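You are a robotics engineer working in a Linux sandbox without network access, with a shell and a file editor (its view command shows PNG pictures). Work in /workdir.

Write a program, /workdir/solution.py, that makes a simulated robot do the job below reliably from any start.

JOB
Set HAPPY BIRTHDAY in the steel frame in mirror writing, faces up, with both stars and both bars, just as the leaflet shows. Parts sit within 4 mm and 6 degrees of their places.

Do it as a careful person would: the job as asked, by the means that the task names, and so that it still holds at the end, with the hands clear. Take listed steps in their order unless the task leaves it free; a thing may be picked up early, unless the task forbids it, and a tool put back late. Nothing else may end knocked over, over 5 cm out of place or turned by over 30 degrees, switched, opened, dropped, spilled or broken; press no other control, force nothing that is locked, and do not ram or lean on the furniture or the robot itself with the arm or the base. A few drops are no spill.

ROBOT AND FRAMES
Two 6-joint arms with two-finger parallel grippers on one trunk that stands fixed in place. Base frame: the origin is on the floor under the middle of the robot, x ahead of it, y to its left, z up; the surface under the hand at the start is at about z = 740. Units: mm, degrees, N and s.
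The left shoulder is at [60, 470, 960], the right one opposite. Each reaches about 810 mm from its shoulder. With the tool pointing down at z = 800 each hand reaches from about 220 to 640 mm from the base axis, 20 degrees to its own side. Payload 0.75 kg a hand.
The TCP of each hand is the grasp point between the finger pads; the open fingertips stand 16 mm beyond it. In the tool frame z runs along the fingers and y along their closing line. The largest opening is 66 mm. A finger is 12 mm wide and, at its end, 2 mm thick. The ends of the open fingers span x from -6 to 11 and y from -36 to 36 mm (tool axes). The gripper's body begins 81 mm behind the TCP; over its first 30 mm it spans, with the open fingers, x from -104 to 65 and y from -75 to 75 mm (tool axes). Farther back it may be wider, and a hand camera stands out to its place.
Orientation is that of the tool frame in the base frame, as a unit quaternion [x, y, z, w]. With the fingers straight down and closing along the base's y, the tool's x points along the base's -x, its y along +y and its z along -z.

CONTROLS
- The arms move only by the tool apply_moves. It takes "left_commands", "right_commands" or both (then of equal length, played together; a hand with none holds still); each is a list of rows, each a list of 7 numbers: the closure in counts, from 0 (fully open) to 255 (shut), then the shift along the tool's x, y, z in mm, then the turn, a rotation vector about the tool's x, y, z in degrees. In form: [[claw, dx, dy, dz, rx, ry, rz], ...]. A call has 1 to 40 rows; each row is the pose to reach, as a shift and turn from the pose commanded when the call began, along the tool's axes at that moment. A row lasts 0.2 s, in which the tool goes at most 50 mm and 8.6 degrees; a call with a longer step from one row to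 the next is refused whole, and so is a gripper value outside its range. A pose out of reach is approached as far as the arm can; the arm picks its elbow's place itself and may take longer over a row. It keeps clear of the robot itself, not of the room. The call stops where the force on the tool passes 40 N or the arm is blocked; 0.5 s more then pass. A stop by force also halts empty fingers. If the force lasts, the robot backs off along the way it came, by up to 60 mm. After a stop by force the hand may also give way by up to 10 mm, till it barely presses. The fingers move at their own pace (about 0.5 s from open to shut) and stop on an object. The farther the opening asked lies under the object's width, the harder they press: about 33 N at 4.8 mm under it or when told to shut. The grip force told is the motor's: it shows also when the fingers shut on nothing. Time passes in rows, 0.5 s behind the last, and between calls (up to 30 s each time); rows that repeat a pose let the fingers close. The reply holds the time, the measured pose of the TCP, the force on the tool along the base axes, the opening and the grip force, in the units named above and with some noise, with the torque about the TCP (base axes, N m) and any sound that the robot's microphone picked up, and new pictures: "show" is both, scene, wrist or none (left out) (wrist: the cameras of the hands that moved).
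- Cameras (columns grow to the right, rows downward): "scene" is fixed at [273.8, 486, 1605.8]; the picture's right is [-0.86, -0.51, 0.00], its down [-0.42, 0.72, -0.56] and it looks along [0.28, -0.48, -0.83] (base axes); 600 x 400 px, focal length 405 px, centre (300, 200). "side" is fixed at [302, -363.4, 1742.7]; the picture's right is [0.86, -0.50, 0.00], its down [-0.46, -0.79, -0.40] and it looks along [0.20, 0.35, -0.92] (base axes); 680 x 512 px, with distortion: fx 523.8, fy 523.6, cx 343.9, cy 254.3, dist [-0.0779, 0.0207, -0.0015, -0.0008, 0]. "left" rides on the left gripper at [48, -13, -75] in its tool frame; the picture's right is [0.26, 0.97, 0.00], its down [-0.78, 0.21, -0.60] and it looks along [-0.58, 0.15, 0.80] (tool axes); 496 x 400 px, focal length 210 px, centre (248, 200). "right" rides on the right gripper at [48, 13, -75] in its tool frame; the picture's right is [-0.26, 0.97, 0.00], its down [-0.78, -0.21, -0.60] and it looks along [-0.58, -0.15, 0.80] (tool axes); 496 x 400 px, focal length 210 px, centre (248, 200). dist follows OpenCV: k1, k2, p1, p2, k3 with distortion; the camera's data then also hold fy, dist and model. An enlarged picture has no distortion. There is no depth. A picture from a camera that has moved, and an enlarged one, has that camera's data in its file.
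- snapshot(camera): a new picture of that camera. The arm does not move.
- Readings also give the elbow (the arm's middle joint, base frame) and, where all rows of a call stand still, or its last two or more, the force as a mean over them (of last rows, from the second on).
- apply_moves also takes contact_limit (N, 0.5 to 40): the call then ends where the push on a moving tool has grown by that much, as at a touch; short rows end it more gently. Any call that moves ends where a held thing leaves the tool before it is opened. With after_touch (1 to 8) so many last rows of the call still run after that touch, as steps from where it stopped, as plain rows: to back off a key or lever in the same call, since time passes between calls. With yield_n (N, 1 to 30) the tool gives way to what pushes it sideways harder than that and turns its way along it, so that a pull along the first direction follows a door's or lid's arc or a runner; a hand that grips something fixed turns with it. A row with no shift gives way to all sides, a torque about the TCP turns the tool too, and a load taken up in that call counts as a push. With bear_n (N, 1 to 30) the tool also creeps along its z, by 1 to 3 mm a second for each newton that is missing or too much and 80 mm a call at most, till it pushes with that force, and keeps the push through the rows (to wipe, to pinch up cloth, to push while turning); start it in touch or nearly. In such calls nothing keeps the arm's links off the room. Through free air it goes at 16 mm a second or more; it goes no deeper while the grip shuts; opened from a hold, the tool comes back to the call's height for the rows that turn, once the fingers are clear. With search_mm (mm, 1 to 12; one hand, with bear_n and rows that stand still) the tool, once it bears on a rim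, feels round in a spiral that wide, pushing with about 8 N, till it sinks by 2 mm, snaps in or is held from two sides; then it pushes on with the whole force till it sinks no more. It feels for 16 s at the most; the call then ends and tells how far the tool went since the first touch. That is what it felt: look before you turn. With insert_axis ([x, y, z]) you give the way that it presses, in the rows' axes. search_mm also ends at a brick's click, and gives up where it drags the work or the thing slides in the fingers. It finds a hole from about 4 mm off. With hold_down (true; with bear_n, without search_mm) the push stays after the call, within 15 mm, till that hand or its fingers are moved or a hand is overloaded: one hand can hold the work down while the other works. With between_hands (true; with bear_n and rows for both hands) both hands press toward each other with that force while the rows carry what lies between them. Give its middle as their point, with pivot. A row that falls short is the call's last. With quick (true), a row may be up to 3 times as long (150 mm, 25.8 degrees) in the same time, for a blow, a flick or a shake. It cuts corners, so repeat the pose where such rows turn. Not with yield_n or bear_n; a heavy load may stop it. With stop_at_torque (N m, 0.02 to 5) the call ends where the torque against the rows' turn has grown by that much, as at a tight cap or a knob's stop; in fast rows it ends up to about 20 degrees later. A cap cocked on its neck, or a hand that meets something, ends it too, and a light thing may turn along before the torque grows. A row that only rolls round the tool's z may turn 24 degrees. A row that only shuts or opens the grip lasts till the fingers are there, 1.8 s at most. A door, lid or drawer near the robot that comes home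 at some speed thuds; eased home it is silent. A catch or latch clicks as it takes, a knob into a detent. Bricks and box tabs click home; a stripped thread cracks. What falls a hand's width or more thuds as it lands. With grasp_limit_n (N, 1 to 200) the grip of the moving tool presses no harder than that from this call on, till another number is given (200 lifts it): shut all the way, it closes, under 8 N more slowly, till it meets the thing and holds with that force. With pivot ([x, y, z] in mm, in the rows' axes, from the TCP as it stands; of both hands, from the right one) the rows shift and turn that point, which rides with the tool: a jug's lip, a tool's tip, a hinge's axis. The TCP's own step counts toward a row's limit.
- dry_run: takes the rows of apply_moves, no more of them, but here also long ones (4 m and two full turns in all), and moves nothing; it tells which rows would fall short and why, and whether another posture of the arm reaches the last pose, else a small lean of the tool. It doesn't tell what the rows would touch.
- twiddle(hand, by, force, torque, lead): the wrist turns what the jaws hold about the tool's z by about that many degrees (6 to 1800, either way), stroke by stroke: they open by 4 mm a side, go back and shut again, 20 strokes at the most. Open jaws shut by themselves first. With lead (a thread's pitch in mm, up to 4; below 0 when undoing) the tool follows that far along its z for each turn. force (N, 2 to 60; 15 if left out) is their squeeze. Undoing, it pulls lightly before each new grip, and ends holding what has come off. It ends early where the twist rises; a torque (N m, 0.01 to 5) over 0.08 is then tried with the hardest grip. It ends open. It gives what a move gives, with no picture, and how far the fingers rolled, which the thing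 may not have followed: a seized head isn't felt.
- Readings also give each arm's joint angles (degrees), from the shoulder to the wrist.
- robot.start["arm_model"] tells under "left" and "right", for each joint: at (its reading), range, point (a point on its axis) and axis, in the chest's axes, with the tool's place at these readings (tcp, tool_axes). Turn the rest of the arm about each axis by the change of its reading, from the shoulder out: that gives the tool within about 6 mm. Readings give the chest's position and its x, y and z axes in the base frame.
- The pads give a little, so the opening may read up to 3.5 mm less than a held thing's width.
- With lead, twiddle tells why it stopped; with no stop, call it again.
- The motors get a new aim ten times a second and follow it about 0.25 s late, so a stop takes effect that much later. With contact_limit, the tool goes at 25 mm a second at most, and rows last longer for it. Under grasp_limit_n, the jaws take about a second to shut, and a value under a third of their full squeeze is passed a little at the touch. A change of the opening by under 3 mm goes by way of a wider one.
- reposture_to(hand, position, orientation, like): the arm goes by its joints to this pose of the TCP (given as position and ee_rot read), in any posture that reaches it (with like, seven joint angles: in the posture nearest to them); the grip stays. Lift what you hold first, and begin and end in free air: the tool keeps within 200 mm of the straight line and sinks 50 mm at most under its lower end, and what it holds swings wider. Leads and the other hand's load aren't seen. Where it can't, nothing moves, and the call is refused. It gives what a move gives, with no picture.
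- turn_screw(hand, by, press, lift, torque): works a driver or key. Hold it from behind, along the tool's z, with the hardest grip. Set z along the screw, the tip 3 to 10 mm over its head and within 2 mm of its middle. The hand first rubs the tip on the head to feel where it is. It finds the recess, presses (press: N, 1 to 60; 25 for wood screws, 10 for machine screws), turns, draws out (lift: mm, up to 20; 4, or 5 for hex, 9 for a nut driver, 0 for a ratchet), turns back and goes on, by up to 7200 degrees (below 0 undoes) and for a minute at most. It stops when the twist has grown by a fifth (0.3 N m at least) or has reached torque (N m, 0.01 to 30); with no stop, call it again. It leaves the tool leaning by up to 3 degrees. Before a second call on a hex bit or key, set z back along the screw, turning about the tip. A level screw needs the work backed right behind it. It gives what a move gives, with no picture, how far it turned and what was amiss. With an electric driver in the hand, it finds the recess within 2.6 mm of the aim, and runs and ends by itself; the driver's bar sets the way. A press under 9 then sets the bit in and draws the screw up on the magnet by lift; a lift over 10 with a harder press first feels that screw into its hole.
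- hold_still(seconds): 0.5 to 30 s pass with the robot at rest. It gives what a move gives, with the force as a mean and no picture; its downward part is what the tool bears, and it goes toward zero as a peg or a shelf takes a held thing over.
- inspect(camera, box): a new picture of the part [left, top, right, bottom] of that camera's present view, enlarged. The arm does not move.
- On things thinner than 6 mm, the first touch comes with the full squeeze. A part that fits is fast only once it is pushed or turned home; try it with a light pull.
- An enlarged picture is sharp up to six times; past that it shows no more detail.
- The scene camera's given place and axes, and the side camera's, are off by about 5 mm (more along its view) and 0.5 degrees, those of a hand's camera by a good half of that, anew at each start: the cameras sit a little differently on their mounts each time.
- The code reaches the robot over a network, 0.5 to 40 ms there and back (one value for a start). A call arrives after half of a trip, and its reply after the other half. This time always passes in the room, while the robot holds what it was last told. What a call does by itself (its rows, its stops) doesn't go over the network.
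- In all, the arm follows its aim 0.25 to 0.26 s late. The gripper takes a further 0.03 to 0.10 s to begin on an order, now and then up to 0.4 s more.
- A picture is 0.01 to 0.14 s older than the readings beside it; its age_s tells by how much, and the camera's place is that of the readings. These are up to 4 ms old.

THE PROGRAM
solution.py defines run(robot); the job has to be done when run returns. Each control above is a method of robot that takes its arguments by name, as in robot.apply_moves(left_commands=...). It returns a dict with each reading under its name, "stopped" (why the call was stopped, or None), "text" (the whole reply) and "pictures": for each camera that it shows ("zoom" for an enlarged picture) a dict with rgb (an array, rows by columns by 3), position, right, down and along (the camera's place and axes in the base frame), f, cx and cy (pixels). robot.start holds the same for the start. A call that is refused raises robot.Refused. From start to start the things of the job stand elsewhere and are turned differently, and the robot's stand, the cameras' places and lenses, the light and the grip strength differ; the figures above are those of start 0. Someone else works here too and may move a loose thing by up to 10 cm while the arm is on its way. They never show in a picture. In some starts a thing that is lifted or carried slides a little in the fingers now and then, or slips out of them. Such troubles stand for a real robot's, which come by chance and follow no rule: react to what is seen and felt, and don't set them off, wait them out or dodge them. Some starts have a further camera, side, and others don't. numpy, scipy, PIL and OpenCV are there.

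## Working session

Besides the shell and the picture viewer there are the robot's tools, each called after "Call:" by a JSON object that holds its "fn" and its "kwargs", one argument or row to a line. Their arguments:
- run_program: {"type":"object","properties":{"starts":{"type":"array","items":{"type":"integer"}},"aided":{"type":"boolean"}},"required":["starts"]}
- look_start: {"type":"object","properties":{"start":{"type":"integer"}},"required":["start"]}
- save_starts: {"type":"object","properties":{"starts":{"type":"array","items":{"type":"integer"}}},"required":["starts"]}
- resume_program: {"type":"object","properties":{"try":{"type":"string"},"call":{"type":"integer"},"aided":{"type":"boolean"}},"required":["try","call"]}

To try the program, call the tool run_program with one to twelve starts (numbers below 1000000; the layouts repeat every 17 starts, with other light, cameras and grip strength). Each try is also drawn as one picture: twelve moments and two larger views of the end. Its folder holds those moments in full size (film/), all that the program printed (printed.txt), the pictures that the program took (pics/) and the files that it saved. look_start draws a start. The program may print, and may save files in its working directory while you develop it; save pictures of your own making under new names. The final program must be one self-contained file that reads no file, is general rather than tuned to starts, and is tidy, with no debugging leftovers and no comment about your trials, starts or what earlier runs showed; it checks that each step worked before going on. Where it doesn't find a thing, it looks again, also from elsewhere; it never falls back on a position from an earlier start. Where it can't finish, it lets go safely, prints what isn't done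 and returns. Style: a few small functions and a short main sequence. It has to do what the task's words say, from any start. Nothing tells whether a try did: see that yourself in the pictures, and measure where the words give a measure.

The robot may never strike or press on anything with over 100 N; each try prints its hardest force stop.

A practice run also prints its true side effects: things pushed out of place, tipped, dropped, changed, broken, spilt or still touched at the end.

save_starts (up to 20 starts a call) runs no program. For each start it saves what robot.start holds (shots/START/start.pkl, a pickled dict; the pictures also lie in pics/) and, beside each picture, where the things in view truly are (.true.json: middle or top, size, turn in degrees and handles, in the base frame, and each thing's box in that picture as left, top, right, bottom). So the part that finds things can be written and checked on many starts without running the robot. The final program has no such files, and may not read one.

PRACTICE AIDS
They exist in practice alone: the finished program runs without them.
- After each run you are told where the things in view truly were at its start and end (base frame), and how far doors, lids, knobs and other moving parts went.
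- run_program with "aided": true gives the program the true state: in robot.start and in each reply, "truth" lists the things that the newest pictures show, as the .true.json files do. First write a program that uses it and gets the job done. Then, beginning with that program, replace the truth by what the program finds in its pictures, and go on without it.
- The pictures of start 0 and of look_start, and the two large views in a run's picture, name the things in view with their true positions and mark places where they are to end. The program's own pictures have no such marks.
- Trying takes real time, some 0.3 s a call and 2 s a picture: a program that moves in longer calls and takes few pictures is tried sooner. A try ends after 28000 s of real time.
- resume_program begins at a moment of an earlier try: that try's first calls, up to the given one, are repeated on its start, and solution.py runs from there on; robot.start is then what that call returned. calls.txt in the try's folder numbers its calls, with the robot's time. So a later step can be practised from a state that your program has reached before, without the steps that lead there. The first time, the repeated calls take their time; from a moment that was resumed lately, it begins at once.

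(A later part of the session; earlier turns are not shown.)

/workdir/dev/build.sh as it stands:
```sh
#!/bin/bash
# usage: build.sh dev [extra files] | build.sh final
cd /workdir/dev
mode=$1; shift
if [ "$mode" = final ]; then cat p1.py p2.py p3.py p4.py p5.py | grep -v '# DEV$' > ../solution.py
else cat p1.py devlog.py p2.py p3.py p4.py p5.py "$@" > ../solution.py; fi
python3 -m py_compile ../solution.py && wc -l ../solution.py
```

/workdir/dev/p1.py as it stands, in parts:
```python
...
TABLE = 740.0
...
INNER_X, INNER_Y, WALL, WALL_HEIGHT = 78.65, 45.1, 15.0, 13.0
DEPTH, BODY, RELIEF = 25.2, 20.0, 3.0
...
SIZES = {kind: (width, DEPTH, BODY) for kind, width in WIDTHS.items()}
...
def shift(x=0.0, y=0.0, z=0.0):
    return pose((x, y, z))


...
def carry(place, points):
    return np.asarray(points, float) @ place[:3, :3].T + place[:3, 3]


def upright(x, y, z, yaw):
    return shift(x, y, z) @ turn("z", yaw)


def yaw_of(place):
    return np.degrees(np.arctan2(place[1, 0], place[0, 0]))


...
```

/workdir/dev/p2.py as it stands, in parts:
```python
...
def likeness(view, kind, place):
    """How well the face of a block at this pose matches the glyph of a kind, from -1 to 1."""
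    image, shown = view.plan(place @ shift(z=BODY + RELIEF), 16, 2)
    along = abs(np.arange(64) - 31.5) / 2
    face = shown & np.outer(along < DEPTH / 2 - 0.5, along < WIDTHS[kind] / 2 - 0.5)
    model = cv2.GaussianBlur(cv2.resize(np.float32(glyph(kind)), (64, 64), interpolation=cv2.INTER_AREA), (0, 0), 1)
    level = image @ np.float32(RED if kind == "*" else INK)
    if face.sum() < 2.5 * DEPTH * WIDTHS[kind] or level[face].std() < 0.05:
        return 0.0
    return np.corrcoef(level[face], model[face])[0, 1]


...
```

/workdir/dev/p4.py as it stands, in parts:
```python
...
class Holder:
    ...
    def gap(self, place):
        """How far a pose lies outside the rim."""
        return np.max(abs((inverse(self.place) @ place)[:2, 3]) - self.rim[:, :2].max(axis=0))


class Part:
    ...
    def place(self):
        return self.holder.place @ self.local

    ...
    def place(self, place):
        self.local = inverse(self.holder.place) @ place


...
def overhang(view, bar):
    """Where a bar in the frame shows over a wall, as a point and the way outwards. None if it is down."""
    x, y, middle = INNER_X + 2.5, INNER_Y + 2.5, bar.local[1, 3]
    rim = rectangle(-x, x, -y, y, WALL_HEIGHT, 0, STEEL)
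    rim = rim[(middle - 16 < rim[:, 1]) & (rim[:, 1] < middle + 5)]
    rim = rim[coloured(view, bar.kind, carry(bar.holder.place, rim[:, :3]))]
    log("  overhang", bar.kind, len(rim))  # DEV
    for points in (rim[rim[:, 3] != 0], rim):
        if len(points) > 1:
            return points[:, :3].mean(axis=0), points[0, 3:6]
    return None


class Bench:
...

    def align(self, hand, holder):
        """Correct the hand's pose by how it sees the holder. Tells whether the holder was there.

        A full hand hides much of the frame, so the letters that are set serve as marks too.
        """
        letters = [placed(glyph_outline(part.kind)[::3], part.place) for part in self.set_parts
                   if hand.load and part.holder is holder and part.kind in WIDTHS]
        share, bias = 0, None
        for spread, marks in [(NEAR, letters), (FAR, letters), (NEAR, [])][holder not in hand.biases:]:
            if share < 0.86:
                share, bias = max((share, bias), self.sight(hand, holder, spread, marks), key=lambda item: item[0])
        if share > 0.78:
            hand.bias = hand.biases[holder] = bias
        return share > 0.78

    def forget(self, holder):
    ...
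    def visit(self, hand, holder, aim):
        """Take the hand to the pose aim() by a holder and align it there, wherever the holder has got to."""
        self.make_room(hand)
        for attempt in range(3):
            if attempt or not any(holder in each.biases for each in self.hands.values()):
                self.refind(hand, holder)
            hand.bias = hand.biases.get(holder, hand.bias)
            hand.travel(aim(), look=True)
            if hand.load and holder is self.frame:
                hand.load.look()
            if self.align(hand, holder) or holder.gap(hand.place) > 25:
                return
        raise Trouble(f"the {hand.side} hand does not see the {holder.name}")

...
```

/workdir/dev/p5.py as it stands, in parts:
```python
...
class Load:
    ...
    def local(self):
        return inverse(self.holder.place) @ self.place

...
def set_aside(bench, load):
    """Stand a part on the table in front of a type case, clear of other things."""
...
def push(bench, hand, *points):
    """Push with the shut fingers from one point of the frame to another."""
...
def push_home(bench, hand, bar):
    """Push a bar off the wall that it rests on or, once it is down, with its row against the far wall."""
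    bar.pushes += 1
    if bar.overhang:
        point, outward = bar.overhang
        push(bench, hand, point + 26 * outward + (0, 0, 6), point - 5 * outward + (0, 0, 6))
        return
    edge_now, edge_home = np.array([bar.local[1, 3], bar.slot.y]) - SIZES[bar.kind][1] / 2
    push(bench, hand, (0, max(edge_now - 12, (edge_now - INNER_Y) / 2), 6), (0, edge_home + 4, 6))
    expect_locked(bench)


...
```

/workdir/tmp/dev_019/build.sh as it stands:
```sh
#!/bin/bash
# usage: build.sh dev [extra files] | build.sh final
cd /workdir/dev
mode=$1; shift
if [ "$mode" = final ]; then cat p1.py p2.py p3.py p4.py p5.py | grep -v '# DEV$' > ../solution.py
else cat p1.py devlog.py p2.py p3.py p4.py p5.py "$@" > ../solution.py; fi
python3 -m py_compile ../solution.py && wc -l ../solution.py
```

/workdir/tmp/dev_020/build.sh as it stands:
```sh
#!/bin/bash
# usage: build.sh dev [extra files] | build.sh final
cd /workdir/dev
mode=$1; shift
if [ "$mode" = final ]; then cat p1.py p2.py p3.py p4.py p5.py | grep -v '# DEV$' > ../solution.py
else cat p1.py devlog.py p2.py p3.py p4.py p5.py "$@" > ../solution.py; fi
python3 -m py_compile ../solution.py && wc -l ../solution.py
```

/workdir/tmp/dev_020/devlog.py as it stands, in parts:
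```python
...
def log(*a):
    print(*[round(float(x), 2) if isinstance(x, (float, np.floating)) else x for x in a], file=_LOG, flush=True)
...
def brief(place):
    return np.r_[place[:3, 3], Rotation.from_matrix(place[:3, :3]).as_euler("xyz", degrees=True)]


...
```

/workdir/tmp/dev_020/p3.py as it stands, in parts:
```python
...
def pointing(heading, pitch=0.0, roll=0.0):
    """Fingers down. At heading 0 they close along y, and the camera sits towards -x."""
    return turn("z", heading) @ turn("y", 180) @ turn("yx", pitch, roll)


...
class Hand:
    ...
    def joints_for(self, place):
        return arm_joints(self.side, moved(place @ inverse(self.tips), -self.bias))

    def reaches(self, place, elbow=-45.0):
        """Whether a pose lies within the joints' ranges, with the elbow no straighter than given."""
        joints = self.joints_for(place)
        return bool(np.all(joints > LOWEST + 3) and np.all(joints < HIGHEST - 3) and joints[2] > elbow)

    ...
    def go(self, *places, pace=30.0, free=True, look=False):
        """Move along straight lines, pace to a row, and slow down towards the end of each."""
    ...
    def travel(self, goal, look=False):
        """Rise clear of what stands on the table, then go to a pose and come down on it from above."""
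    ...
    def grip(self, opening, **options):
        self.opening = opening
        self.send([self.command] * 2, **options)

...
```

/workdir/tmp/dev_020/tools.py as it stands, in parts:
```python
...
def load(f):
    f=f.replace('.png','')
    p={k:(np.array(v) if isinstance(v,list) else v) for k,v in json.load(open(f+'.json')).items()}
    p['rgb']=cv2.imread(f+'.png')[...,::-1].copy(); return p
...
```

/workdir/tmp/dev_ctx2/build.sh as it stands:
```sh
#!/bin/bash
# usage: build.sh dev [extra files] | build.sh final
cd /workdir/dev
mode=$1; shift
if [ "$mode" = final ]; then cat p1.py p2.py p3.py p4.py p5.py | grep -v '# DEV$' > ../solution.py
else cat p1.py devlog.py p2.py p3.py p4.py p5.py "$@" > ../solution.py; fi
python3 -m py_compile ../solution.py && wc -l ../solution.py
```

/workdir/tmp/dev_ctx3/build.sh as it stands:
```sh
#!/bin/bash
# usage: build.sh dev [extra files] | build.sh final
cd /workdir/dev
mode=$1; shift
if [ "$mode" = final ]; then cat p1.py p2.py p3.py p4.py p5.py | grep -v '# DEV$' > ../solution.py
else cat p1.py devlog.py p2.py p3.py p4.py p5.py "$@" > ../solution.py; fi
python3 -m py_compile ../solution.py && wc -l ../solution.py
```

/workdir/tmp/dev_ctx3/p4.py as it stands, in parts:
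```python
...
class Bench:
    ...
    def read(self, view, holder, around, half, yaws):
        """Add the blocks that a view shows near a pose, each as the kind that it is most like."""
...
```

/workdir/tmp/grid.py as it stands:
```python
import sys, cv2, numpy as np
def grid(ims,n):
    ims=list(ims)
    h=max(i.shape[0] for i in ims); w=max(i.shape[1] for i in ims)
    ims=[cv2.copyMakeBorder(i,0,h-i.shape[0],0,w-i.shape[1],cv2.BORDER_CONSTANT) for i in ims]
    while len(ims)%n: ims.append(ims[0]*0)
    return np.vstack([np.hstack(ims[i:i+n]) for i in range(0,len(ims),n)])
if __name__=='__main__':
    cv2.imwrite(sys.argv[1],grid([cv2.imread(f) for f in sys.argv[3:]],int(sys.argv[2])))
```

Call:
{"fn": "run_program", "kwargs": {
  "starts": [15,16,17,20]
}}

```text
start 15: the program ran to its end; ended at 584 s after 361 calls; force stops 0; side effects: none; picture: runs/021_start15/film.png
truly, at the start (base frame, mm): steel type frame middle [565.0, -70.0, 751.0], turned -82.0 degrees; star ornament middle [455.0, -288.0, 760.0], turned -84.0 degrees; wood letter h middle [522.0, 119.0, 760.0], turned -94.0 degrees; wood letter a middle [594.0, 254.0, 760.0], turned -94.0 degrees; wood letter p middle [578.0, -275.0, 760.0], turned -84.0 degrees; wood letter p middle [586.0, -344.0, 760.0], turned -84.0 degrees; wood letter y middle [524.0, -351.0, 760.0], turned -84.0 degrees; star ornament middle [462.0, -358.0, 760.0], turned -84.0 degrees; wood letter b middle [584.0, 114.0, 760.0], turned -94.0 degrees; wood letter i middle [465.0, 193.0, 760.0], turned -94.0 degrees; wood letter r middle [593.0, -414.0, 760.0], turned -84.0 degrees; wood letter t middle [516.0, -282.0, 760.0], turned -84.0 degrees; wood letter h middle [470.0, 263.0, 760.0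], turned -94.0 degrees; wood letter d middle [532.0, 258.0, 760.0], turned -94.0 degrees; wood letter a middle [589.0, 184.0, 760.0], turned -94.0 degrees; wood letter y middle [532.0, -421.0, 760.0], turned -84.0 degrees
truly, at the end (base frame, mm): steel type frame middle [313.0, -62.0, 751.0], turned -101.0 degrees; star ornament middle [357.0, -4.0, 761.0], turned -101.0 degrees; wood letter h middle [302.0, -58.0, 761.0], turned -101.0 degrees; wood letter a middle [341.0, -87.0, 761.0], turned -101.0 degrees; wood letter p middle [345.0, -68.0, 761.0], turned -101.0 degrees; wood letter p middle [348.0, -51.0, 761.0], turned -101.0 degrees; wood letter y middle [352.0, -30.0, 761.0], turned -101.0 degrees; star ornament middle [333.0, -131.0, 761.0], turned -101.0 degrees; wood letter b middle [289.0, -128.0, 761.0], turned -101.0 degrees; wood letter i middle [292.0, -113.0, 761.0], turned -101.0 degrees; wood letter r middle [295.0, -96.0, 761.0], turned -101.0 degrees; wood letter t middle [299.0, -77.0, 761.0], turned -101.0 degrees; wood letter h middle [337.0, -107.0, 761.0], turned -101.0 degrees; wood letter d middle [306.0, -38.0, 761.0], turned -101.0 degrees; wood letter a middle [310.0, -18.0, 761.0], turned -101.0 degrees; wood letter y middle [314.0, 5.0, 761.0], turned -101.0 degrees

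start 16: the program ran to its end; ended at 606 s after 387 calls; force stops 0; side effects: none; picture: runs/021_start16/film.png
truly, at the start (base frame, mm): steel type frame middle [603.0, -57.0, 751.0], turned -80.0 degrees; star ornament middle [468.0, -227.0, 760.0], turned -92.0 degrees; wood letter h middle [539.0, 152.0, 760.0], turned -90.0 degrees; wood letter a middle [602.0, 292.0, 760.0], turned -90.0 degrees; wood letter p middle [592.0, -232.0, 760.0], turned -92.0 degrees; wood letter p middle [589.0, -302.0, 760.0], turned -92.0 degrees; wood letter y middle [527.0, -299.0, 760.0], turned -92.0 degrees; star ornament middle [465.0, -297.0, 760.0], turned -92.0 degrees; wood letter b middle [601.0, 152.0, 760.0], turned -90.0 degrees; wood letter i middle [478.0, 222.0, 760.0], turned -90.0 degrees; wood letter r middle [586.0, -372.0, 760.0], turned -92.0 degrees; wood letter t middle [530.0, -229.0, 760.0], turned -92.0 degrees; wood letter h middle [478.0, 292.0, 760.0], turned -90.0 degrees; wood letter d middle [540.0, 292.0, 760.0], turned -90.0 degrees; wood letter a middle [602.0, 222.0, 760.0], turned -90.0 degrees; wood letter y middle [524.0, -369.0, 760.0], turned -92.0 degrees
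truly, at the end (base frame, mm): steel type frame middle [330.0, -30.0, 751.0], turned -97.0 degrees; star ornament middle [370.0, 31.0, 761.0], turned -97.0 degrees; wood letter h middle [319.0, -27.0, 761.0], turned -97.0 degrees; wood letter a middle [324.0, 14.0, 761.0], turned -97.0 degrees; wood letter p middle [364.0, -16.0, 761.0], turned -97.0 degrees; wood letter p middle [362.0, -33.0, 761.0], turned -97.0 degrees; wood letter y middle [367.0, 5.0, 761.0], turned -97.0 degrees; star ornament middle [355.0, -97.0, 761.0], turned -97.0 degrees; wood letter b middle [311.0, -97.0, 761.0], turned -97.0 degrees; wood letter i middle [313.0, -82.0, 761.0], turned -97.0 degrees; wood letter r middle [315.0, -65.0, 761.0], turned -97.0 degrees; wood letter t middle [317.0, -45.0, 761.0], turned -97.0 degrees; wood letter h middle [358.0, -73.0, 761.0], turned -97.0 degrees; wood letter d middle [322.0, -6.0, 761.0], turned -97.0 degrees; wood letter a middle [360.0, -52.0, 761.0], turned -97.0 degrees; wood letter y middle [327.0, 36.0, 761.0], turned -97.0 degrees

start 17: the program ran to its end; ended at 889 s after 475 calls; force stops 0; side effects: none; picture: runs/021_start17/film.png
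truly, at the start (base frame, mm): steel type frame middle [589.0, -50.0, 751.0], turned -60.0 degrees; star ornament middle [463.0, -283.0, 760.0], turned -83.0 degrees; wood letter h middle [521.0, 166.0, 760.0], turned -94.0 degrees; wood letter a middle [593.0, 301.0, 760.0], turned -94.0 degrees; wood letter p middle [586.0, -267.0, 760.0], turned -83.0 degrees; wood letter p middle [595.0, -337.0, 760.0], turned -83.0 degrees; wood letter y middle [533.0, -344.0, 760.0], turned -83.0 degrees; star ornament middle [472.0, -352.0, 760.0], turned -83.0 degrees; wood letter b middle [582.0, 161.0, 760.0], turned -94.0 degrees; wood letter i middle [464.0, 241.0, 760.0], turned -94.0 degrees; wood letter r middle [604.0, -406.0, 760.0], turned -83.0 degrees; wood letter t middle [525.0, -275.0, 760.0], turned -83.0 degrees; wood letter h middle [469.0, 310.0, 760.0], turned -94.0 degrees; wood letter d middle [531.0, 306.0, 760.0], turned -94.0 degrees; wood letter a middle [588.0, 231.0, 760.0], turned -94.0 degrees; wood letter y middle [542.0, -414.0, 760.0], turned -83.0 degrees
truly, at the end (base frame, mm): steel type frame middle [338.0, 10.0, 751.0], turned -89.0 degrees; star ornament middle [369.0, 75.0, 761.0], turned -89.0 degrees; wood letter h middle [327.0, 12.0, 761.0], turned -89.0 degrees; wood letter a middle [371.0, -8.0, 761.0], turned -89.0 degrees; wood letter p middle [370.0, 28.0, 761.0], turned -89.0 degrees; wood letter p middle [370.0, 11.0, 761.0], turned -89.0 degrees; wood letter y middle [370.0, 49.0, 761.0], turned -89.0 degrees; star ornament middle [371.0, -54.0, 761.0], turned -89.0 degrees; wood letter b middle [328.0, -60.0, 761.0], turned -89.0 degrees; wood letter i middle [328.0, -44.0, 761.0], turned -89.0 degrees; wood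 letter r middle [327.0, -27.0, 761.0], turned -89.0 degrees; wood letter t middle [327.0, -7.0, 761.0], turned -89.0 degrees; wood letter h middle [371.0, -29.0, 761.0], turned -89.0 degrees; wood letter d middle [327.0, 32.0, 761.0], turned -89.0 degrees; wood letter a middle [326.0, 52.0, 761.0], turned -89.0 degrees; wood letter y middle [326.0, 75.0, 761.0], turned -89.0 degrees
Not done: the right hand does not see the frame. Not in place: blue

start 20: the program ran to its end; ended at 560 s after 352 calls; force stops 0; side effects: none; picture: runs/021_start20/film.png
truly, at the start (base frame, mm): steel type frame middle [513.0, -38.0, 751.0], turned -88.0 degrees; star ornament middle [475.0, -228.0, 760.0], turned -101.0 degrees; wood letter h middle [533.0, 152.0, 760.0], turned -91.0 degrees; wood letter a middle [599.0, 290.0, 760.0], turned -91.0 degrees; wood letter p middle [597.0, -251.0, 760.0], turned -101.0 degrees; wood letter p middle [584.0, -319.0, 760.0], turned -101.0 degrees; wood letter y middle [523.0, -308.0, 760.0], turned -101.0 degrees; star ornament middle [462.0, -297.0, 760.0], turned -101.0 degrees; wood letter b middle [595.0, 151.0, 760.0], turned -91.0 degrees; wood letter i middle [473.0, 224.0, 760.0], turned -91.0 degrees; wood letter r middle [571.0, -388.0, 760.0], turned -101.0 degrees; wood letter t middle [536.0, -239.0, 760.0], turned -101.0 degrees; wood letter h middle [475.0, 294.0, 760.0], turned -91.0 degrees; wood letter d middle [537.0, 292.0, 760.0], turned -91.0 degrees; wood letter a middle [597.0, 220.0, 760.0], turned -91.0 degrees; wood letter y middle [510.0, -377.0, 760.0], turned -101.0 degrees
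truly, at the end (base frame, mm): steel type frame middle [335.0, -9.0, 751.0], turned -95.0 degrees; star ornament middle [373.0, 52.0, 761.0], turned -95.0 degrees; wood letter h middle [324.0, -6.0, 761.0], turned -95.0 degrees; wood letter a middle [328.0, 34.0, 761.0], turned -95.0 degrees; wood letter p middle [368.0, 5.0, 761.0], turned -95.0 degrees; wood letter p middle [367.0, -13.0, 761.0], turned -95.0 degrees; wood letter y middle [330.0, 56.0, 761.0], turned -95.0 degrees; star ornament middle [361.0, -77.0, 761.0], turned -95.0 degrees; wood letter b middle [317.0, -77.0, 761.0], turned -95.0 degrees; wood letter i middle [319.0, -62.0, 761.0], turned -95.0 degrees; wood letter r middle [320.0, -45.0, 761.0], turned -95.0 degrees; wood letter t middle [322.0, -25.0, 761.0], turned -95.0 degrees; wood letter h middle [363.0, -53.0, 761.0], turned -95.0 degrees; wood letter d middle [326.0, 14.0, 761.0], turned -95.0 degrees; wood letter a middle [365.0, -32.0, 761.0], turned -95.0 degrees; wood letter y middle [370.0, 26.0, 761.0], turned -95.0 degrees
```

```bash
cd /workdir; for s in 15 16 17 20; do echo == $s; grep -v -e ' miss ' runs/021_start$s/log.txt | grep -e CWD -e SABO -e overhang -e pushed -e TROUBLE -e knob -e LOST -e MISSING -e FOUND -e 'THE END' -e 'relaxed b' -e 'gripped b'| sed 's/  */ /g; s/\[ /[/g; s/array//g' | cut -c1-170 | head -32; done
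```

```text
== 15
CWD /workdir/runs/021_start15 15
gripped brown 16.9 [-1.31 0. -0.32 0.19 1.11 -0. ] t 281.7
SABOTAGE brown 0
 relaxed brown [-5.02 -11.11 13.93 -0. -0.26 0.29] F [-1.1 2.5 0.8] w 16.9
 overhang brown 8
pushed (([-107.15, -15.03, 19. ]), ([-76.15, -15.03, 19. ])) [-75.92 -15.22 19.99 -179.9 -15.26 -0.19]
 overhang brown 0
pushed ((0, np.float64(-31.91792382181152), 6), (0, np.float64(6.200000000000003), 6)) [1.51 -4.88 5.98 178.7 -14.57 -0.33]
 overhang brown 0
gripped blue 13.2 [0. 0.71 -0.19 4.1 -0. 0. ] t 543.4
SABOTAGE blue 0
 relaxed blue [-7.63 -34.43 12.92 0.23 0.19 -0.3 ] F [0.6 1.3 0.5] w 13.5
 overhang blue 34
pushed (([-107.15, -37.58, 19. ]), ([-76.15, -37.58, 19. ])) [-76.22 -38.56 16.83 -179.76 -15.02 179.66]
 overhang blue 0
 knob [1.35 -35.13 0. 0. 0. 0. ] 1.0
THE END
== 16
CWD /workdir/runs/021_start16 16
gripped brown 17.0 [-0.71 0. -0.46 0.13 0.44 -0. ] t 297.4
SABOTAGE brown 1
 relaxed brown [6.18 -14.26 10.18 0.07 -0.06 0.02] F [1.3 -1.9 0.1] w 16.7
 overhang brown 6
pushed (([107.15, -17.54, 19. ]), ([76.15, -17.54, 19. ])) [74.34 -19.35 15.52 179.74 -15. 0.37]
 overhang brown 0
pushed ((0, np.float64(-33.50784723271489), 6), (0, np.float64(6.200000000000003), 6)) [0.94 -4.22 6.36 178.94 -14.28 -0.31]
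 overhang brown 0
gripped blue 12.8 [-0. -0.51 0.71 3.82 0. -0. ] t 561.5
SABOTAGE blue 1
 relaxed blue [6.52 -35.81 13.91 0.02 -0.17 -0.09] F [-1.5 -2.1 -1.4] w 12.9
 overhang blue 30
pushed (([107.15, -37.58, 19. ]), ([76.15, -37.58, 19. ])) [78.94 -36.62 18.29 -179.99 -14.84 -179.87]
 overhang blue 0
 knob [-0.47 -34.61 0. 0. 0. 0. ] 1.0
THE END
== 17
CWD /workdir/runs/021_start17 17
gripped brown 16.7 [0.47 0. -0.36 0.08 0.42 -0. ] t 307.9
SABOTAGE brown 2
 relaxed brown [0.67 -11.7 -0.05 -0.17 0.98 0.07] F [-0.2 0.3 -0.8] w 16.7
 overhang brown 0
pushed ((0, np.float64(-33.337729148727426), 6), (0, np.float64(6.200000000000003), 6)) [2.27 -9.86 6.59 178.89 -14.02 -1.28]
 overhang brown 0
pushed ((0, np.float64(-18.543796956509233), 6), (0, np.float64(6.200000000000003), 6)) [1.3 -2.56 6.87 179.45 -14.59 -0.65]
 overhang brown 0
MISSING Y [540.4 -419.66 748. 0. 0. -86.34]
TROUBLE the Y is not where it was
 FOUND Y [539.56 -419.72 748. 0. 0. -86.34]
gripped blue 13.1 [0. 0.19 0.69 6.06 -0. 0. ] t 589.2
SABOTAGE blue 2
 relaxed blue [-1.61 -40.07 15.42 0.11 0.25 -0.01] F [-0.2 1.5 5.9] w 13.1
 overhang blue 58
pushed (([-107.15, -43.84, 19. ]), ([-76.15, -43.84, 19. ])) [-76.4 -45.77 18.2 -179.71 -15.38 179.6 ]
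 overhang blue 60
pushed (([107.15, -40.08, 19. ]), ([76.15, -40.08, 19. ])) [84.01 -36.69 15.78 179.99 -14.11 -179.89]
 overhang blue 71
pushed (([26. , -41.34, 19. ]), ([-5. , -41.34, 19. ])) [-5.14 -47.28 19.03 -179.87 -14.69 -179.25]
 overhang blue 7
pushed (([107.15, -38.83, 19. ]), ([76.15, -38.83, 19. ])) [84.3 -37.2 15.02 -179.72 -14.06 -179.87]
 overhang blue 10
TROUBLE the right hand does not see the frame
 overhang blue 15
TROUBLE the right hand does not see the frame
 overhang blue 9
TROUBLE the right hand does not see the frame
 overhang blue 10
TROUBLE the right hand does not see the frame
 overhang blue 10
== 20
CWD /workdir/runs/021_start20 20
gripped brown 16.8 [0.5 0. -0.98 0.14 0.36 -0. ] t 259.9
SABOTAGE brown 2
 relaxed brown [1.31 -9.56 -1.43 -0.35 1.39 0.25] F [-2. 3. -0.1] w 17.0
 overhang brown 0
pushed ((0, np.float64(-29.949671853582153), 6), (0, np.float64(6.200000000000003), 6)) [2.89 -4.18 6.78 179.33 -14.77 -0.43]
 overhang brown 0
gripped blue 13.2 [0. 0.37 -0.68 3.93 0. -0. ] t 525.8
SABOTAGE blue 2
 relaxed blue [0.43 -36.82 12.29 -0.09 -0.09 -0.14] F [0. 0.6 -2.2] w 13.2
 overhang blue 0
 knob [1.05 -35.55 0. 0. 0. 0. ] 1.0
THE END
```

```bash
cd /workdir; d=runs/021_start17; grep -v -e ' miss ' $d/log.txt | sed 's/  */ /g; s/\[ /[/g; s/array//g' | grep -B14 -A1 'MISSING Y' | cut -c1-170;  grep -v -e ' miss ' $d/log.txt | sed 's/  */ /g; s/\[ /[/g; s/array//g' | awk '/SABOTAGE blue/{p=1} p' | grep -v -e 'measure [A-Z*]' | cut -c1-110 | head -70
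```

```text
 measure * [0.02 0.05 0. 0. 0. -0.04] 1.0 0.99
 measure B [0.01 0.1 0. 0. 0. 0.03] 1.0 0.84
 measure I [-0. 0.09 0. 0. 0. -0.05] 1.0 0.9
 measure R [0.02 0.1 -0. 0. 0. 0.03] 1.0 0.92
 measure T [0.01 0.07 0. 0. 0. -0.04] 1.0 0.95
 measure H [0.01 0.09 -0. 0. 0. -0.19] 0.96 0.95
 measure D [0. 0.11 0. 0. 0. 0.09] 0.99 0.92
 measure A [0.04 -0.46 0. 0. 0. -0.03] 0.91 0.88
 [v040_review ]
REVIEW *(0.4 -0.4 0) Y(0.6 -0.2 0) P(0.8 -0.1 -1) P(0.7 -0.1 0) A(0.6 -0.0 0) H(0.7 -0.1 0) *(1.2 -0.3 0) brown(0.6 -0.3 -0) B(0.1 -10.2 0) I(-0.0 -7.2 0) R(0.0 -10.7 -0)
 align right right case [-5.53 -1.05 4.63 -3.57 -3.28 0.68] 1.0
 measure Y [0.21 -0.52 0. 0. 0. -0.01] 1.0 0.0
 measure Y [0.63 0.65 0. 0. 0. -1.93] 1.0 0.0
 measure Y [1.18 -0.07 -0. 0. 0. 2.15] 0.34 0.35
MISSING Y [540.4 -419.66 748. 0. 0. -86.34]
TROUBLE the Y is not where it was
SABOTAGE blue 2
 measure blue [-0.32 -1.01 -0.1 -0.95 0.75 -0.33] 0.97 
 [v047_blue ]
 align right frame [-4.84 -13.93 7.04 -0.03 -4.3 1.5 ] 0.36
 [v048_fram ]
 align right frame [-12.74 -13.62 7.3 0.02 -3.72 1.18] 0.9
 [v049_fram ]
 hover blue [-1.58 4.49 62.34 -0.96 1.61 1.27] F [-4.9 -8. -1.1] w 13.1
 settled 2 [-1.55 0.92 1.25 0.08 0.23 0.18]
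 settled 1 [-1.06 -0.1 -1.21 0.09 0.01 0.07]
 steered blue [-0.11 -51.4 16.21 0.01 -0.09 -0.07] F [-1.7 -4. 1.3] w 13.1
 slid blue [-3.22 -31.89 15.47 -0.22 -0.07 0.4 ] F [-6.6 -10. 2.6] w 13.1
 settled 6 [1.63 -1.54 -1.53 0.07 0.12 -0.4 ]
 steered blue [-1.43 -40.35 15.53 0.12 -0.06 0.4 ] F [-2.5 -2.3 6. ] w 13.1
 slid blue [-1.61 -40.07 15.42 0.11 0.25 -0.01] F [-2.7 -3.3 13.4] w 13.1
 relaxed blue [-1.61 -40.07 15.42 0.11 0.25 -0.01] F [-0.2 1.5 5.9] w 13.1
 align right frame [-3.75 -13.44 8.05 -0.81 -4.94 0.16] 0.98
 overhang blue 58
 [v050_review ]
REVIEW *(0.3 -0.5 0) Y(0.5 -0.5 -0) P(0.6 -0.3 -0) P(0.5 -0.3 0) A(0.5 -0.3 0) H(0.6 -0.4 -0) *(1.1 -0.6 0) br
 settled 0 [-0.77 -2.24 -2.47 0.14 0.28 -0.15]
pushed (([-107.15, -43.84, 19. ]), ([-76.15, -43.84, 19. ])) [-76.4 -45.77 18.2 -179.71 -15.38 179.6 ]
 align right frame [-4.19 -12.43 7.99 -1. -5.19 0. ] 0.85
 [v051_fram ]
 align right frame [-4.9 -9.14 7.54 -2.18 -5.59 -0.12] 0.85
 [v052_fram ]
 align right frame [-4.19 -12.43 7.99 -1. -5.19 0. ] 0.85
 [v053_fram ]
 overhang blue 60
 [v054_review ]
REVIEW *(0.2 -0.5 -0) Y(0.4 -0.5 -0) P(0.5 -0.4 -0) P(0.4 -0.4 0) A(0.4 -0.4 0) H(0.6 -0.5 -0) *(1.1 -0.7 -0) 
 settled 0 [-0.08 -1.86 -3.54 -0.5 0.23 0.02]
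pushed (([107.15, -40.08, 19. ]), ([76.15, -40.08, 19. ])) [84.01 -36.69 15.78 179.99 -14.11 -179.89]
 align right frame [-3.76 -13.04 7.61 -0.79 -5.09 0.16] 1.0
 overhang blue 71
 [v055_review ]
REVIEW *(0.2 -0.6 0) Y(0.5 -0.5 -0) P(0.7 -0.3 -0) P(0.6 -0.3 0) A(0.5 -0.3 0) H(0.7 -0.3 -0) *(1.3 -0.5 -0) b
 settled 1 [0.43 -1.08 -0.54 0.09 -0.09 0.11]
pushed (([26. , -41.34, 19. ]), ([-5. , -41.34, 19. ])) [-5.14 -47.28 19.03 -179.87 -14.69 -179.25]
 align right frame [-3.48 -13.29 7.93 -0.78 -5. 0.16] 1.0
 overhang blue 7
 [v056_review ]
REVIEW *(0.2 -0.5 0) Y(0.5 -0.4 0) P(0.7 -0.2 -0) P(0.6 -0.2 0) A(0.5 -0.2 0) H(0.7 -0.3 -0) *(1.2 -0.4 0) bro
 settled 0 [-0.57 0.04 -3.08 -0.48 0.07 0.19]
pushed (([107.15, -38.83, 19. ]), ([76.15, -38.83, 19. ])) [84.3 -37.2 15.02 -179.72 -14.06 -179.87]
 align right frame [-3.34 -13.07 7.8 -0.66 -4.94 0.19] 1.0
 overhang blue 10
 [v057_review ]
REVIEW *(0.2 -0.5 0) Y(0.4 -0.4 0) P(0.6 -0.3 -0) P(0.5 -0.3 0) A(0.5 -0.2 0) H(0.6 -0.3 -0) *(1.1 -0.4 0) bro
 align right frame [-12.29 -9.82 6.29 -0.31 -3.99 1.21] 0.7
 [v058_fram ]
 align right frame [-12.47 -10.76 6.4 0.09 -4.08 1.34] 0.7
 [v059_fram ]
 align right frame [-12.29 -9.82 6.29 -0.31 -3.99 1.21] 0.7
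 [v060_fram ]
 align right frame [-3.91 -11.74 7.61 -0.9 -5.95 -0.15] 0.95
refound frame [340.24 -18.81 750. 0. 0. -92.31]
 align right frame [-10.75 -12.32 5.88 -0.7 -4.58 1.32] 0.71
 [v061_fram ]
 align right frame [-35.27 9.34 -8.27 -9.03 -14.31 -2.73] 0.65
 [v062_fram ]
 align right frame [-10.75 -12.32 5.88 -0.7 -4.58 1.32] 0.71
 [v063_fram ]
 align right frame [3.65 -14.13 7.09 -0.73 -6.47 6.17] 0.94
refound frame [341.33 -17.71 750. 0. 0. -92.28]
 align right frame [-9.5 -11.88 5.77 -0.53 -4.7 1.36] 0.72
 [v064_fram ]
 align right frame [-9.49 -14.32 6.09 0.51 -4.59 1.6 ] 0.7
 [v065_fram ]
 align right frame [-9.5 -11.88 5.77 -0.53 -4.7 1.36] 0.72
```

```bash
cd /workdir; d=runs/021_start17; python3 tmp/grid.py tmp/g1.png 3 $d/v050_review.jpg $d/v054_review.jpg $d/v055_review.jpg $d/v056_review.jpg $d/v057_review.jpg $d/v058_fram.jpg
```

```text
(no output)
```

View /workdir/tmp/g1.png

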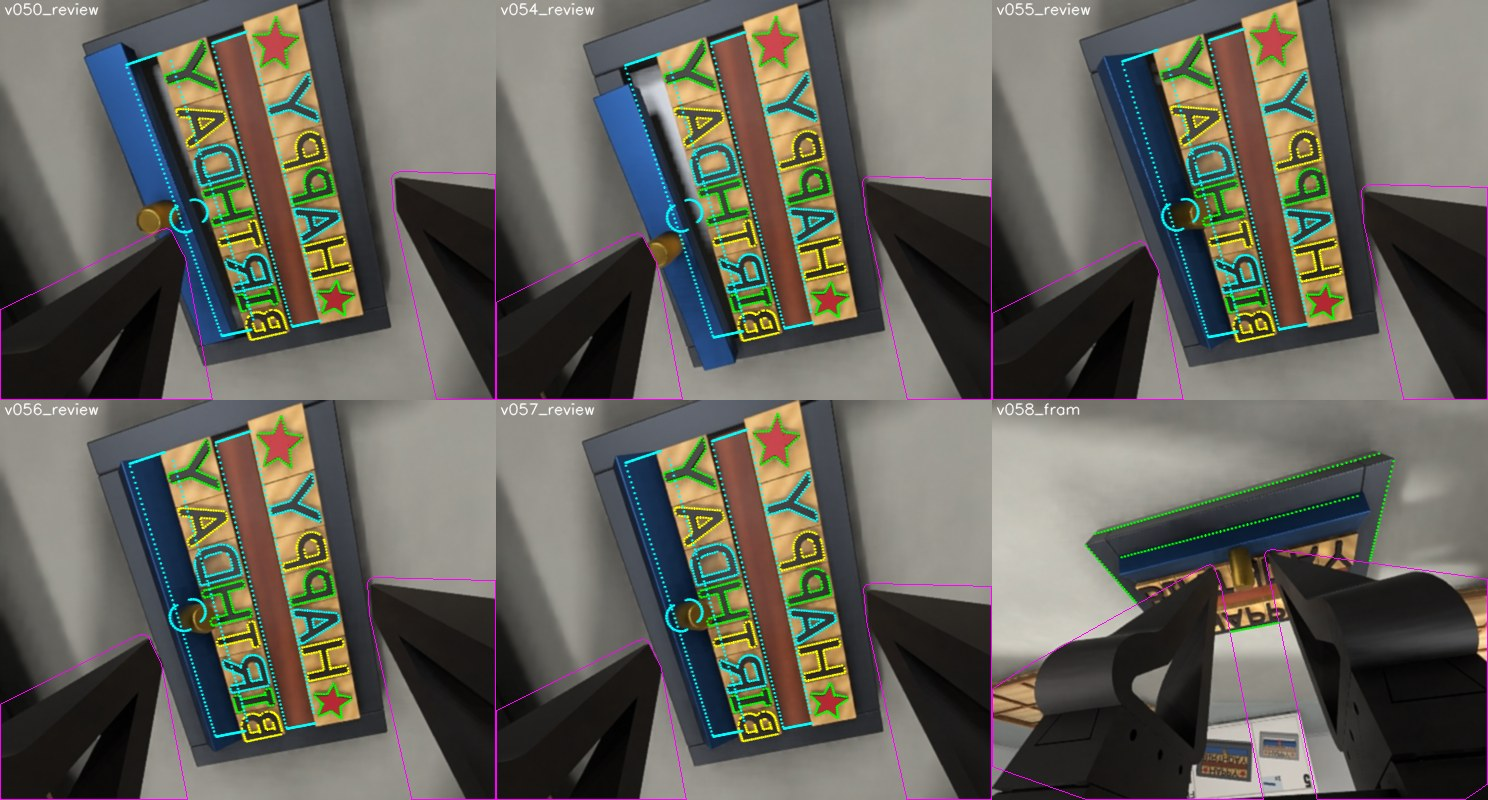

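```bash
cd /workdir; d=runs/021_start17; grep -v -e ' miss ' $d/log.txt | sed 's/  */ /g; s/\[ /[/g; s/array//g' | awk '/SABOTAGE brown/{p=1} p' | grep -v -e 'measure [A-Z*]' | cut -c1-170 | head -40; grep -n 'pushed' $d/log.txt | head -2; awk '$1>318 && $1<345' $d/calls.log | cut -c1-160 | sed 's/  */ /g'
```

```text
SABOTAGE brown 2
 measure brown [-0.28 0.03 0.5 0.23 0.11 0.05] 1.0 
 [v019_brown ]
 align left frame [-2.88 -24.69 -0.73 0.03 -2.5 -6.57] 0.98
 [v020_fram ]
 hover brown [-8.31 -10.74 48.02 1.69 0.02 -0.03] F [0.6 -1.1 -3.8] w 16.7
 settled 1 [-0.42 -1.51 -3.37 0.13 0.55 0.18]
 settled 0 [0.91 -0.54 -0.62 0.01 -0.02 0.09]
 steered brown [-5.5 -15.63 15.13 -0.02 -0.01 -0.09] F [-2.6 4.5 1.1] w 16.7
 slid brown [-5.71 -15.5 15.21 -0.18 -0. -0.11] F [-4. 4.8 1.5] w 16.7
 slid brown [-6.28 -13.98 9.87 -0.11 4.64 -0.02] F [-3.5 5.8 1.2] w 16.7
 slid brown [-0.34 -12.22 5.19 -0.56 6.12 0.01] F [-6.6 15.9 3. ] w 16.7
 slid brown [0.81 -11.69 -0.13 -0.16 1.14 0.07] F [1.7 2. 2.6] w 16.7
 relaxed brown [0.67 -11.7 -0.05 -0.17 0.98 0.07] F [-0.2 0.3 -0.8] w 16.7
 align left frame [-4.19 -25.56 -1.19 0.01 -2.18 -6.28] 0.94
 overhang brown 0
 measure brown [1. -1.03 0. 0. 0. -0.08] 0.79 
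 [v021_brown ]
 ends 0.5
 [v022_review ]
REVIEW *(0.3 -0.8 0) Y(0.3 -5.4 -0) P(0.4 -5.3 -1) P(0.3 -5.3 -0) A(0.2 -7.5 0) H(0.3 -8.7 -0) *(1.1 -7.1 -0) brown(0.7 -23.8 -0) unseen [] t 327.6
 settled 1 [-0.08 -1.2 0.31 -0.19 -0.06 -0.04]
pushed ((0, np.float64(-33.337729148727426), 6), (0, np.float64(6.200000000000003), 6)) [2.27 -9.86 6.59 178.89 -14.02 -1.28]
 align left frame [-4.21 -25.71 -1.14 0.04 -2.25 -6.22] 0.97
 overhang brown 0
 measure brown [-0.03 -8.74 0. 0. 0. -5.81] 0.8 
 [v023_brown ]
 ends 0.5
 [v024_review ]
REVIEW *(0.2 -0.4 -0) Y(0.3 -2.7 -0) P(0.4 -4.9 -1) P(0.3 -5.0 -0) A(0.3 -7.2 -0) H(0.4 -8.4 -0) *(1.2 -6.9 -0) brown(0.6 -8.7 -6) unseen [] t 341.3
 settled 1 [-0.36 0.12 -0.08 0.03 -0.08 -0. ]
pushed ((0, np.float64(-18.543796956509233), 6), (0, np.float64(6.200000000000003), 6)) [1.3 -2.56 6.87 179.45 -14.59 -0.65]
 align left frame [-3.75 -25.62 -1.32 0.05 -2.22 -6.25] 0.96
 overhang brown 0
 measure brown [0.04 -0.31 0. 0. 0. 5.78] 0.71 
 [v025_brown ]
 ends 0.5
 [v026_review ]
REVIEW *(0.3 -0.5 0) Y(0.5 -0.4 -0) P(0.6 -0.2 -1) P(0.5 -0.2 0) A(0.5 -0.2 0) H(0.6 -0.3 -0) *(1.0 -0.5 -0) brown(0.6 -0.3 -0) unseen [] t 353.8
 align left left case [2.57 1.88 -3.15 1.15 -1.85 0.02] 0.99
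394:pushed ((0, np.float64(-33.337729148727426), 6), (0, np.float64(6.200000000000003), 6)) [  2.27  -9.86   6.59 178.89 -14.02  -1.28]
416:pushed ((0, np.float64(-18.543796956509233), 6), (0, np.float64(6.200000000000003), 6)) [  1.3   -2.56   6.87 179.45 -14.59  -0.65]
318.7 left cmd [321.03 36.97 782.98] off [ 4.07 4.63 -0.38 0.24 -0.43 0.15] F [-3.5 5.8 1.2] w 16.7
320.5 left cmd [320.1 21. 782.98] off [ 6.6 14. -4.38 1.68 0.08 0.18] F [-6.6 15.9 3. ] w 16.7
322.2 left cmd [324.63 27.75 777.72] off [ 2.47 7.95 -6.72 2.27 0.13 -0.32] F [1.7 2. 2.6] w 16.7
323.2 left cmd [326.02 33.92 774.64] off [ 1.08 1.98 -3.64 0.71 -0.29 -0.12] F [-0.2 0.3 -0.8] w 16.7
324.4 left cmd [326.02 33.92 774.64] off [ 1.28 1.78 -3.64 0.71 -0.29 -0.12] F [ 0.9 -2.9 -0.9] w 26.0
326.1 left cmd [329.92 32.55 821.53] off [ -3.82 4.15 -13.03 1.86 0.65 -0.59] F [-0.5 0.5 -3.7] w 26.0
327.6 left cmd [351.37 16.48 882.88] off [ -2.67 2.92 -14.98 1.92 0.61 -0.26] F [-0.6 0.1 -3.3] w 66.0
330.1 left cmd [301.36 20.9 801.35] off [ 7.44 -0.1 4.25 -0.02 -0.83 0.31] F [1.3 0.3 2.5] w 0.0
331.3 left cmd [298.94 22.04 798.51] off [ 7.16 0.76 2.89 0.14 -0.75 0.32] F [-0.1 1.4 1.2] w 0.0
332.9 left cmd [299.57 21.01 768.98] off [ 7.53 -0.71 4.62 -0.24 -0.81 0.69] F [-0.1 -0.8 2. ] w 0.0
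336.1 left cmd [345.11 18.94 770.99] off [-15.21 -0.84 1.51 1.22 0.76 -1.4 ] F [-14.2 15.9 10.2] w 0.0
338.6 left cmd [302.78 15.73 811.32] off [ 3.52 7.87 -13.62 2.03 0.43 0.06] F [ 1.4 0.2 -3.8] w 0.0
339.8 left cmd [302.55 16.59 828.23] off [ 2.75 7.71 -13.73 1.82 0.51 0.36] F [ 1. 0.2 -2.3] w 65.9
341.3 left cmd [350.72 16.03 884.43] off [ -2.42 2.27 -14.33 1.75 0.6 0.05] F [ 0.1 0.6 -2.6] w 65.9
343.8 left cmd [315.41 20.21 801.21] off [ 7.19 -0.31 4.49 0. -0.86 0.35] F [-0.1 0.1 2.4] w 0.0
344.8 left cmd [314.15 21.1 798.38] off [ 7.05 -0.1 3.32 0.07 -0.66 0.38] F [-0.6 1.7 1.1] w 0.0
```

```bash
cd /workdir; cat > tmp/ed.py <<'EOF'
def sub(f, old, new):
    s=open(f).read()
    assert s.count(old)==1, (f, s.count(old), old)
    open(f,'w').write(s.replace(old,new))
p1,p2,p3,p4,p5=[f'/workdir/dev/p{i}.py' for i in range(1,6)]
EOF
python3 - <<'EOF'
exec(open('/workdir/tmp/ed.py').read())
sub(p4,'''    log("  overhang", bar.kind, len(rim))  # DEV
    for points in (rim[rim[:, 3] != 0], rim):
        if len(points) > 1:
            return points[:, :3].mean(axis=0), points[0, 3:6]
    return None
''','''    along, end = rim[rim[:, 3] == 0], max(rim[rim[:, 3] < 0], rim[rim[:, 3] > 0], key=len)
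    points = end if 8 * (len(end) - 2) > len(along) else along
    log("  overhang", bar.kind, len(along), len(end))  # DEV
    return (points[:, :3].mean(axis=0), points[0, 3:6]) if len(points) > 1 else None
''')
sub(p2,"face.sum() < 2.5 * DEPTH","face.sum() < 1.8 * DEPTH")
sub(p4,"def align(self, hand, holder):","def align(self, hand, holder, least):")
sub(p4,'''        if share > 0.78:
            hand.bias = hand.biases[holder] = bias
        return share > 0.78
''','''        if share > least:
            hand.bias = hand.biases[holder] = bias
        return share > least
''')
sub(p4,"if self.align(hand, holder) or","if self.align(hand, holder, 0.78 - 0.07 * attempt) or")
sub(p5,'''    edge_now, edge_home = np.array([bar.local[1, 3], bar.slot.y]) - SIZES[bar.kind][1] / 2
    push(bench, hand, (0, max(edge_now - 12, (edge_now - INNER_Y) / 2), 6), (0, edge_home + 4, 6))
''','''    half, lagging_side = SIZES[bar.kind][1] / 2, np.clip(-8 * yaw_of(bar.local), -40, 40)
    x, y, _ = carry(bar.local, (lagging_side, -half, 0))
    push(bench, hand, (x, max(y - 12, (y - INNER_Y) / 2), 6), (x, bar.slot.y - half + 4, 6))
''')
EOF
cat > dev/x3.py <<'EOF'


import os as _os, re as _re
_START = int((_re.findall(r"start(\d+)", _os.getcwd()) or [-1])[-1])
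_rng = np.random.default_rng(abs(_START))
FORME = FORME[-1:]
_drops = [0]


def lay(bench, load):
    hand = load.hand
    _drops[0] += 1
    if _drops[0] > 3:
        load.slots = []
        set_aside(bench, load)
        FORME.clear()
        return
    for _ in range(500):
        x, y = _rng.uniform(300, 600), _rng.uniform(130, 380) * hand.sign
        goal = upright(x, y, TABLE + 52, _rng.uniform(0, 360)) @ pointing(90, 55)
        part = goal @ load.held
        near = min(np.linalg.norm(p.place[:2, 3] - (x, y)) for p in bench.parts)
        if hand.reaches(goal) and hand.reaches(shift(z=40) @ goal) and near > 75 and bench.frame.gap(goal) > 70 and hand.joints_for(goal)[4] > 25:
            break
    log("SABOTAGE drop", brief(part))
    hand.travel(goal)
    hand.load = None
    hand.grip(40)
    hand.go(shift(z=50) @ goal)
    bench.lost.append(("blue", upright(x, y, TABLE, yaw_of(part))))
EOF
dev/build.sh dev x3.py
```

```text
1493 ../solution.py
```

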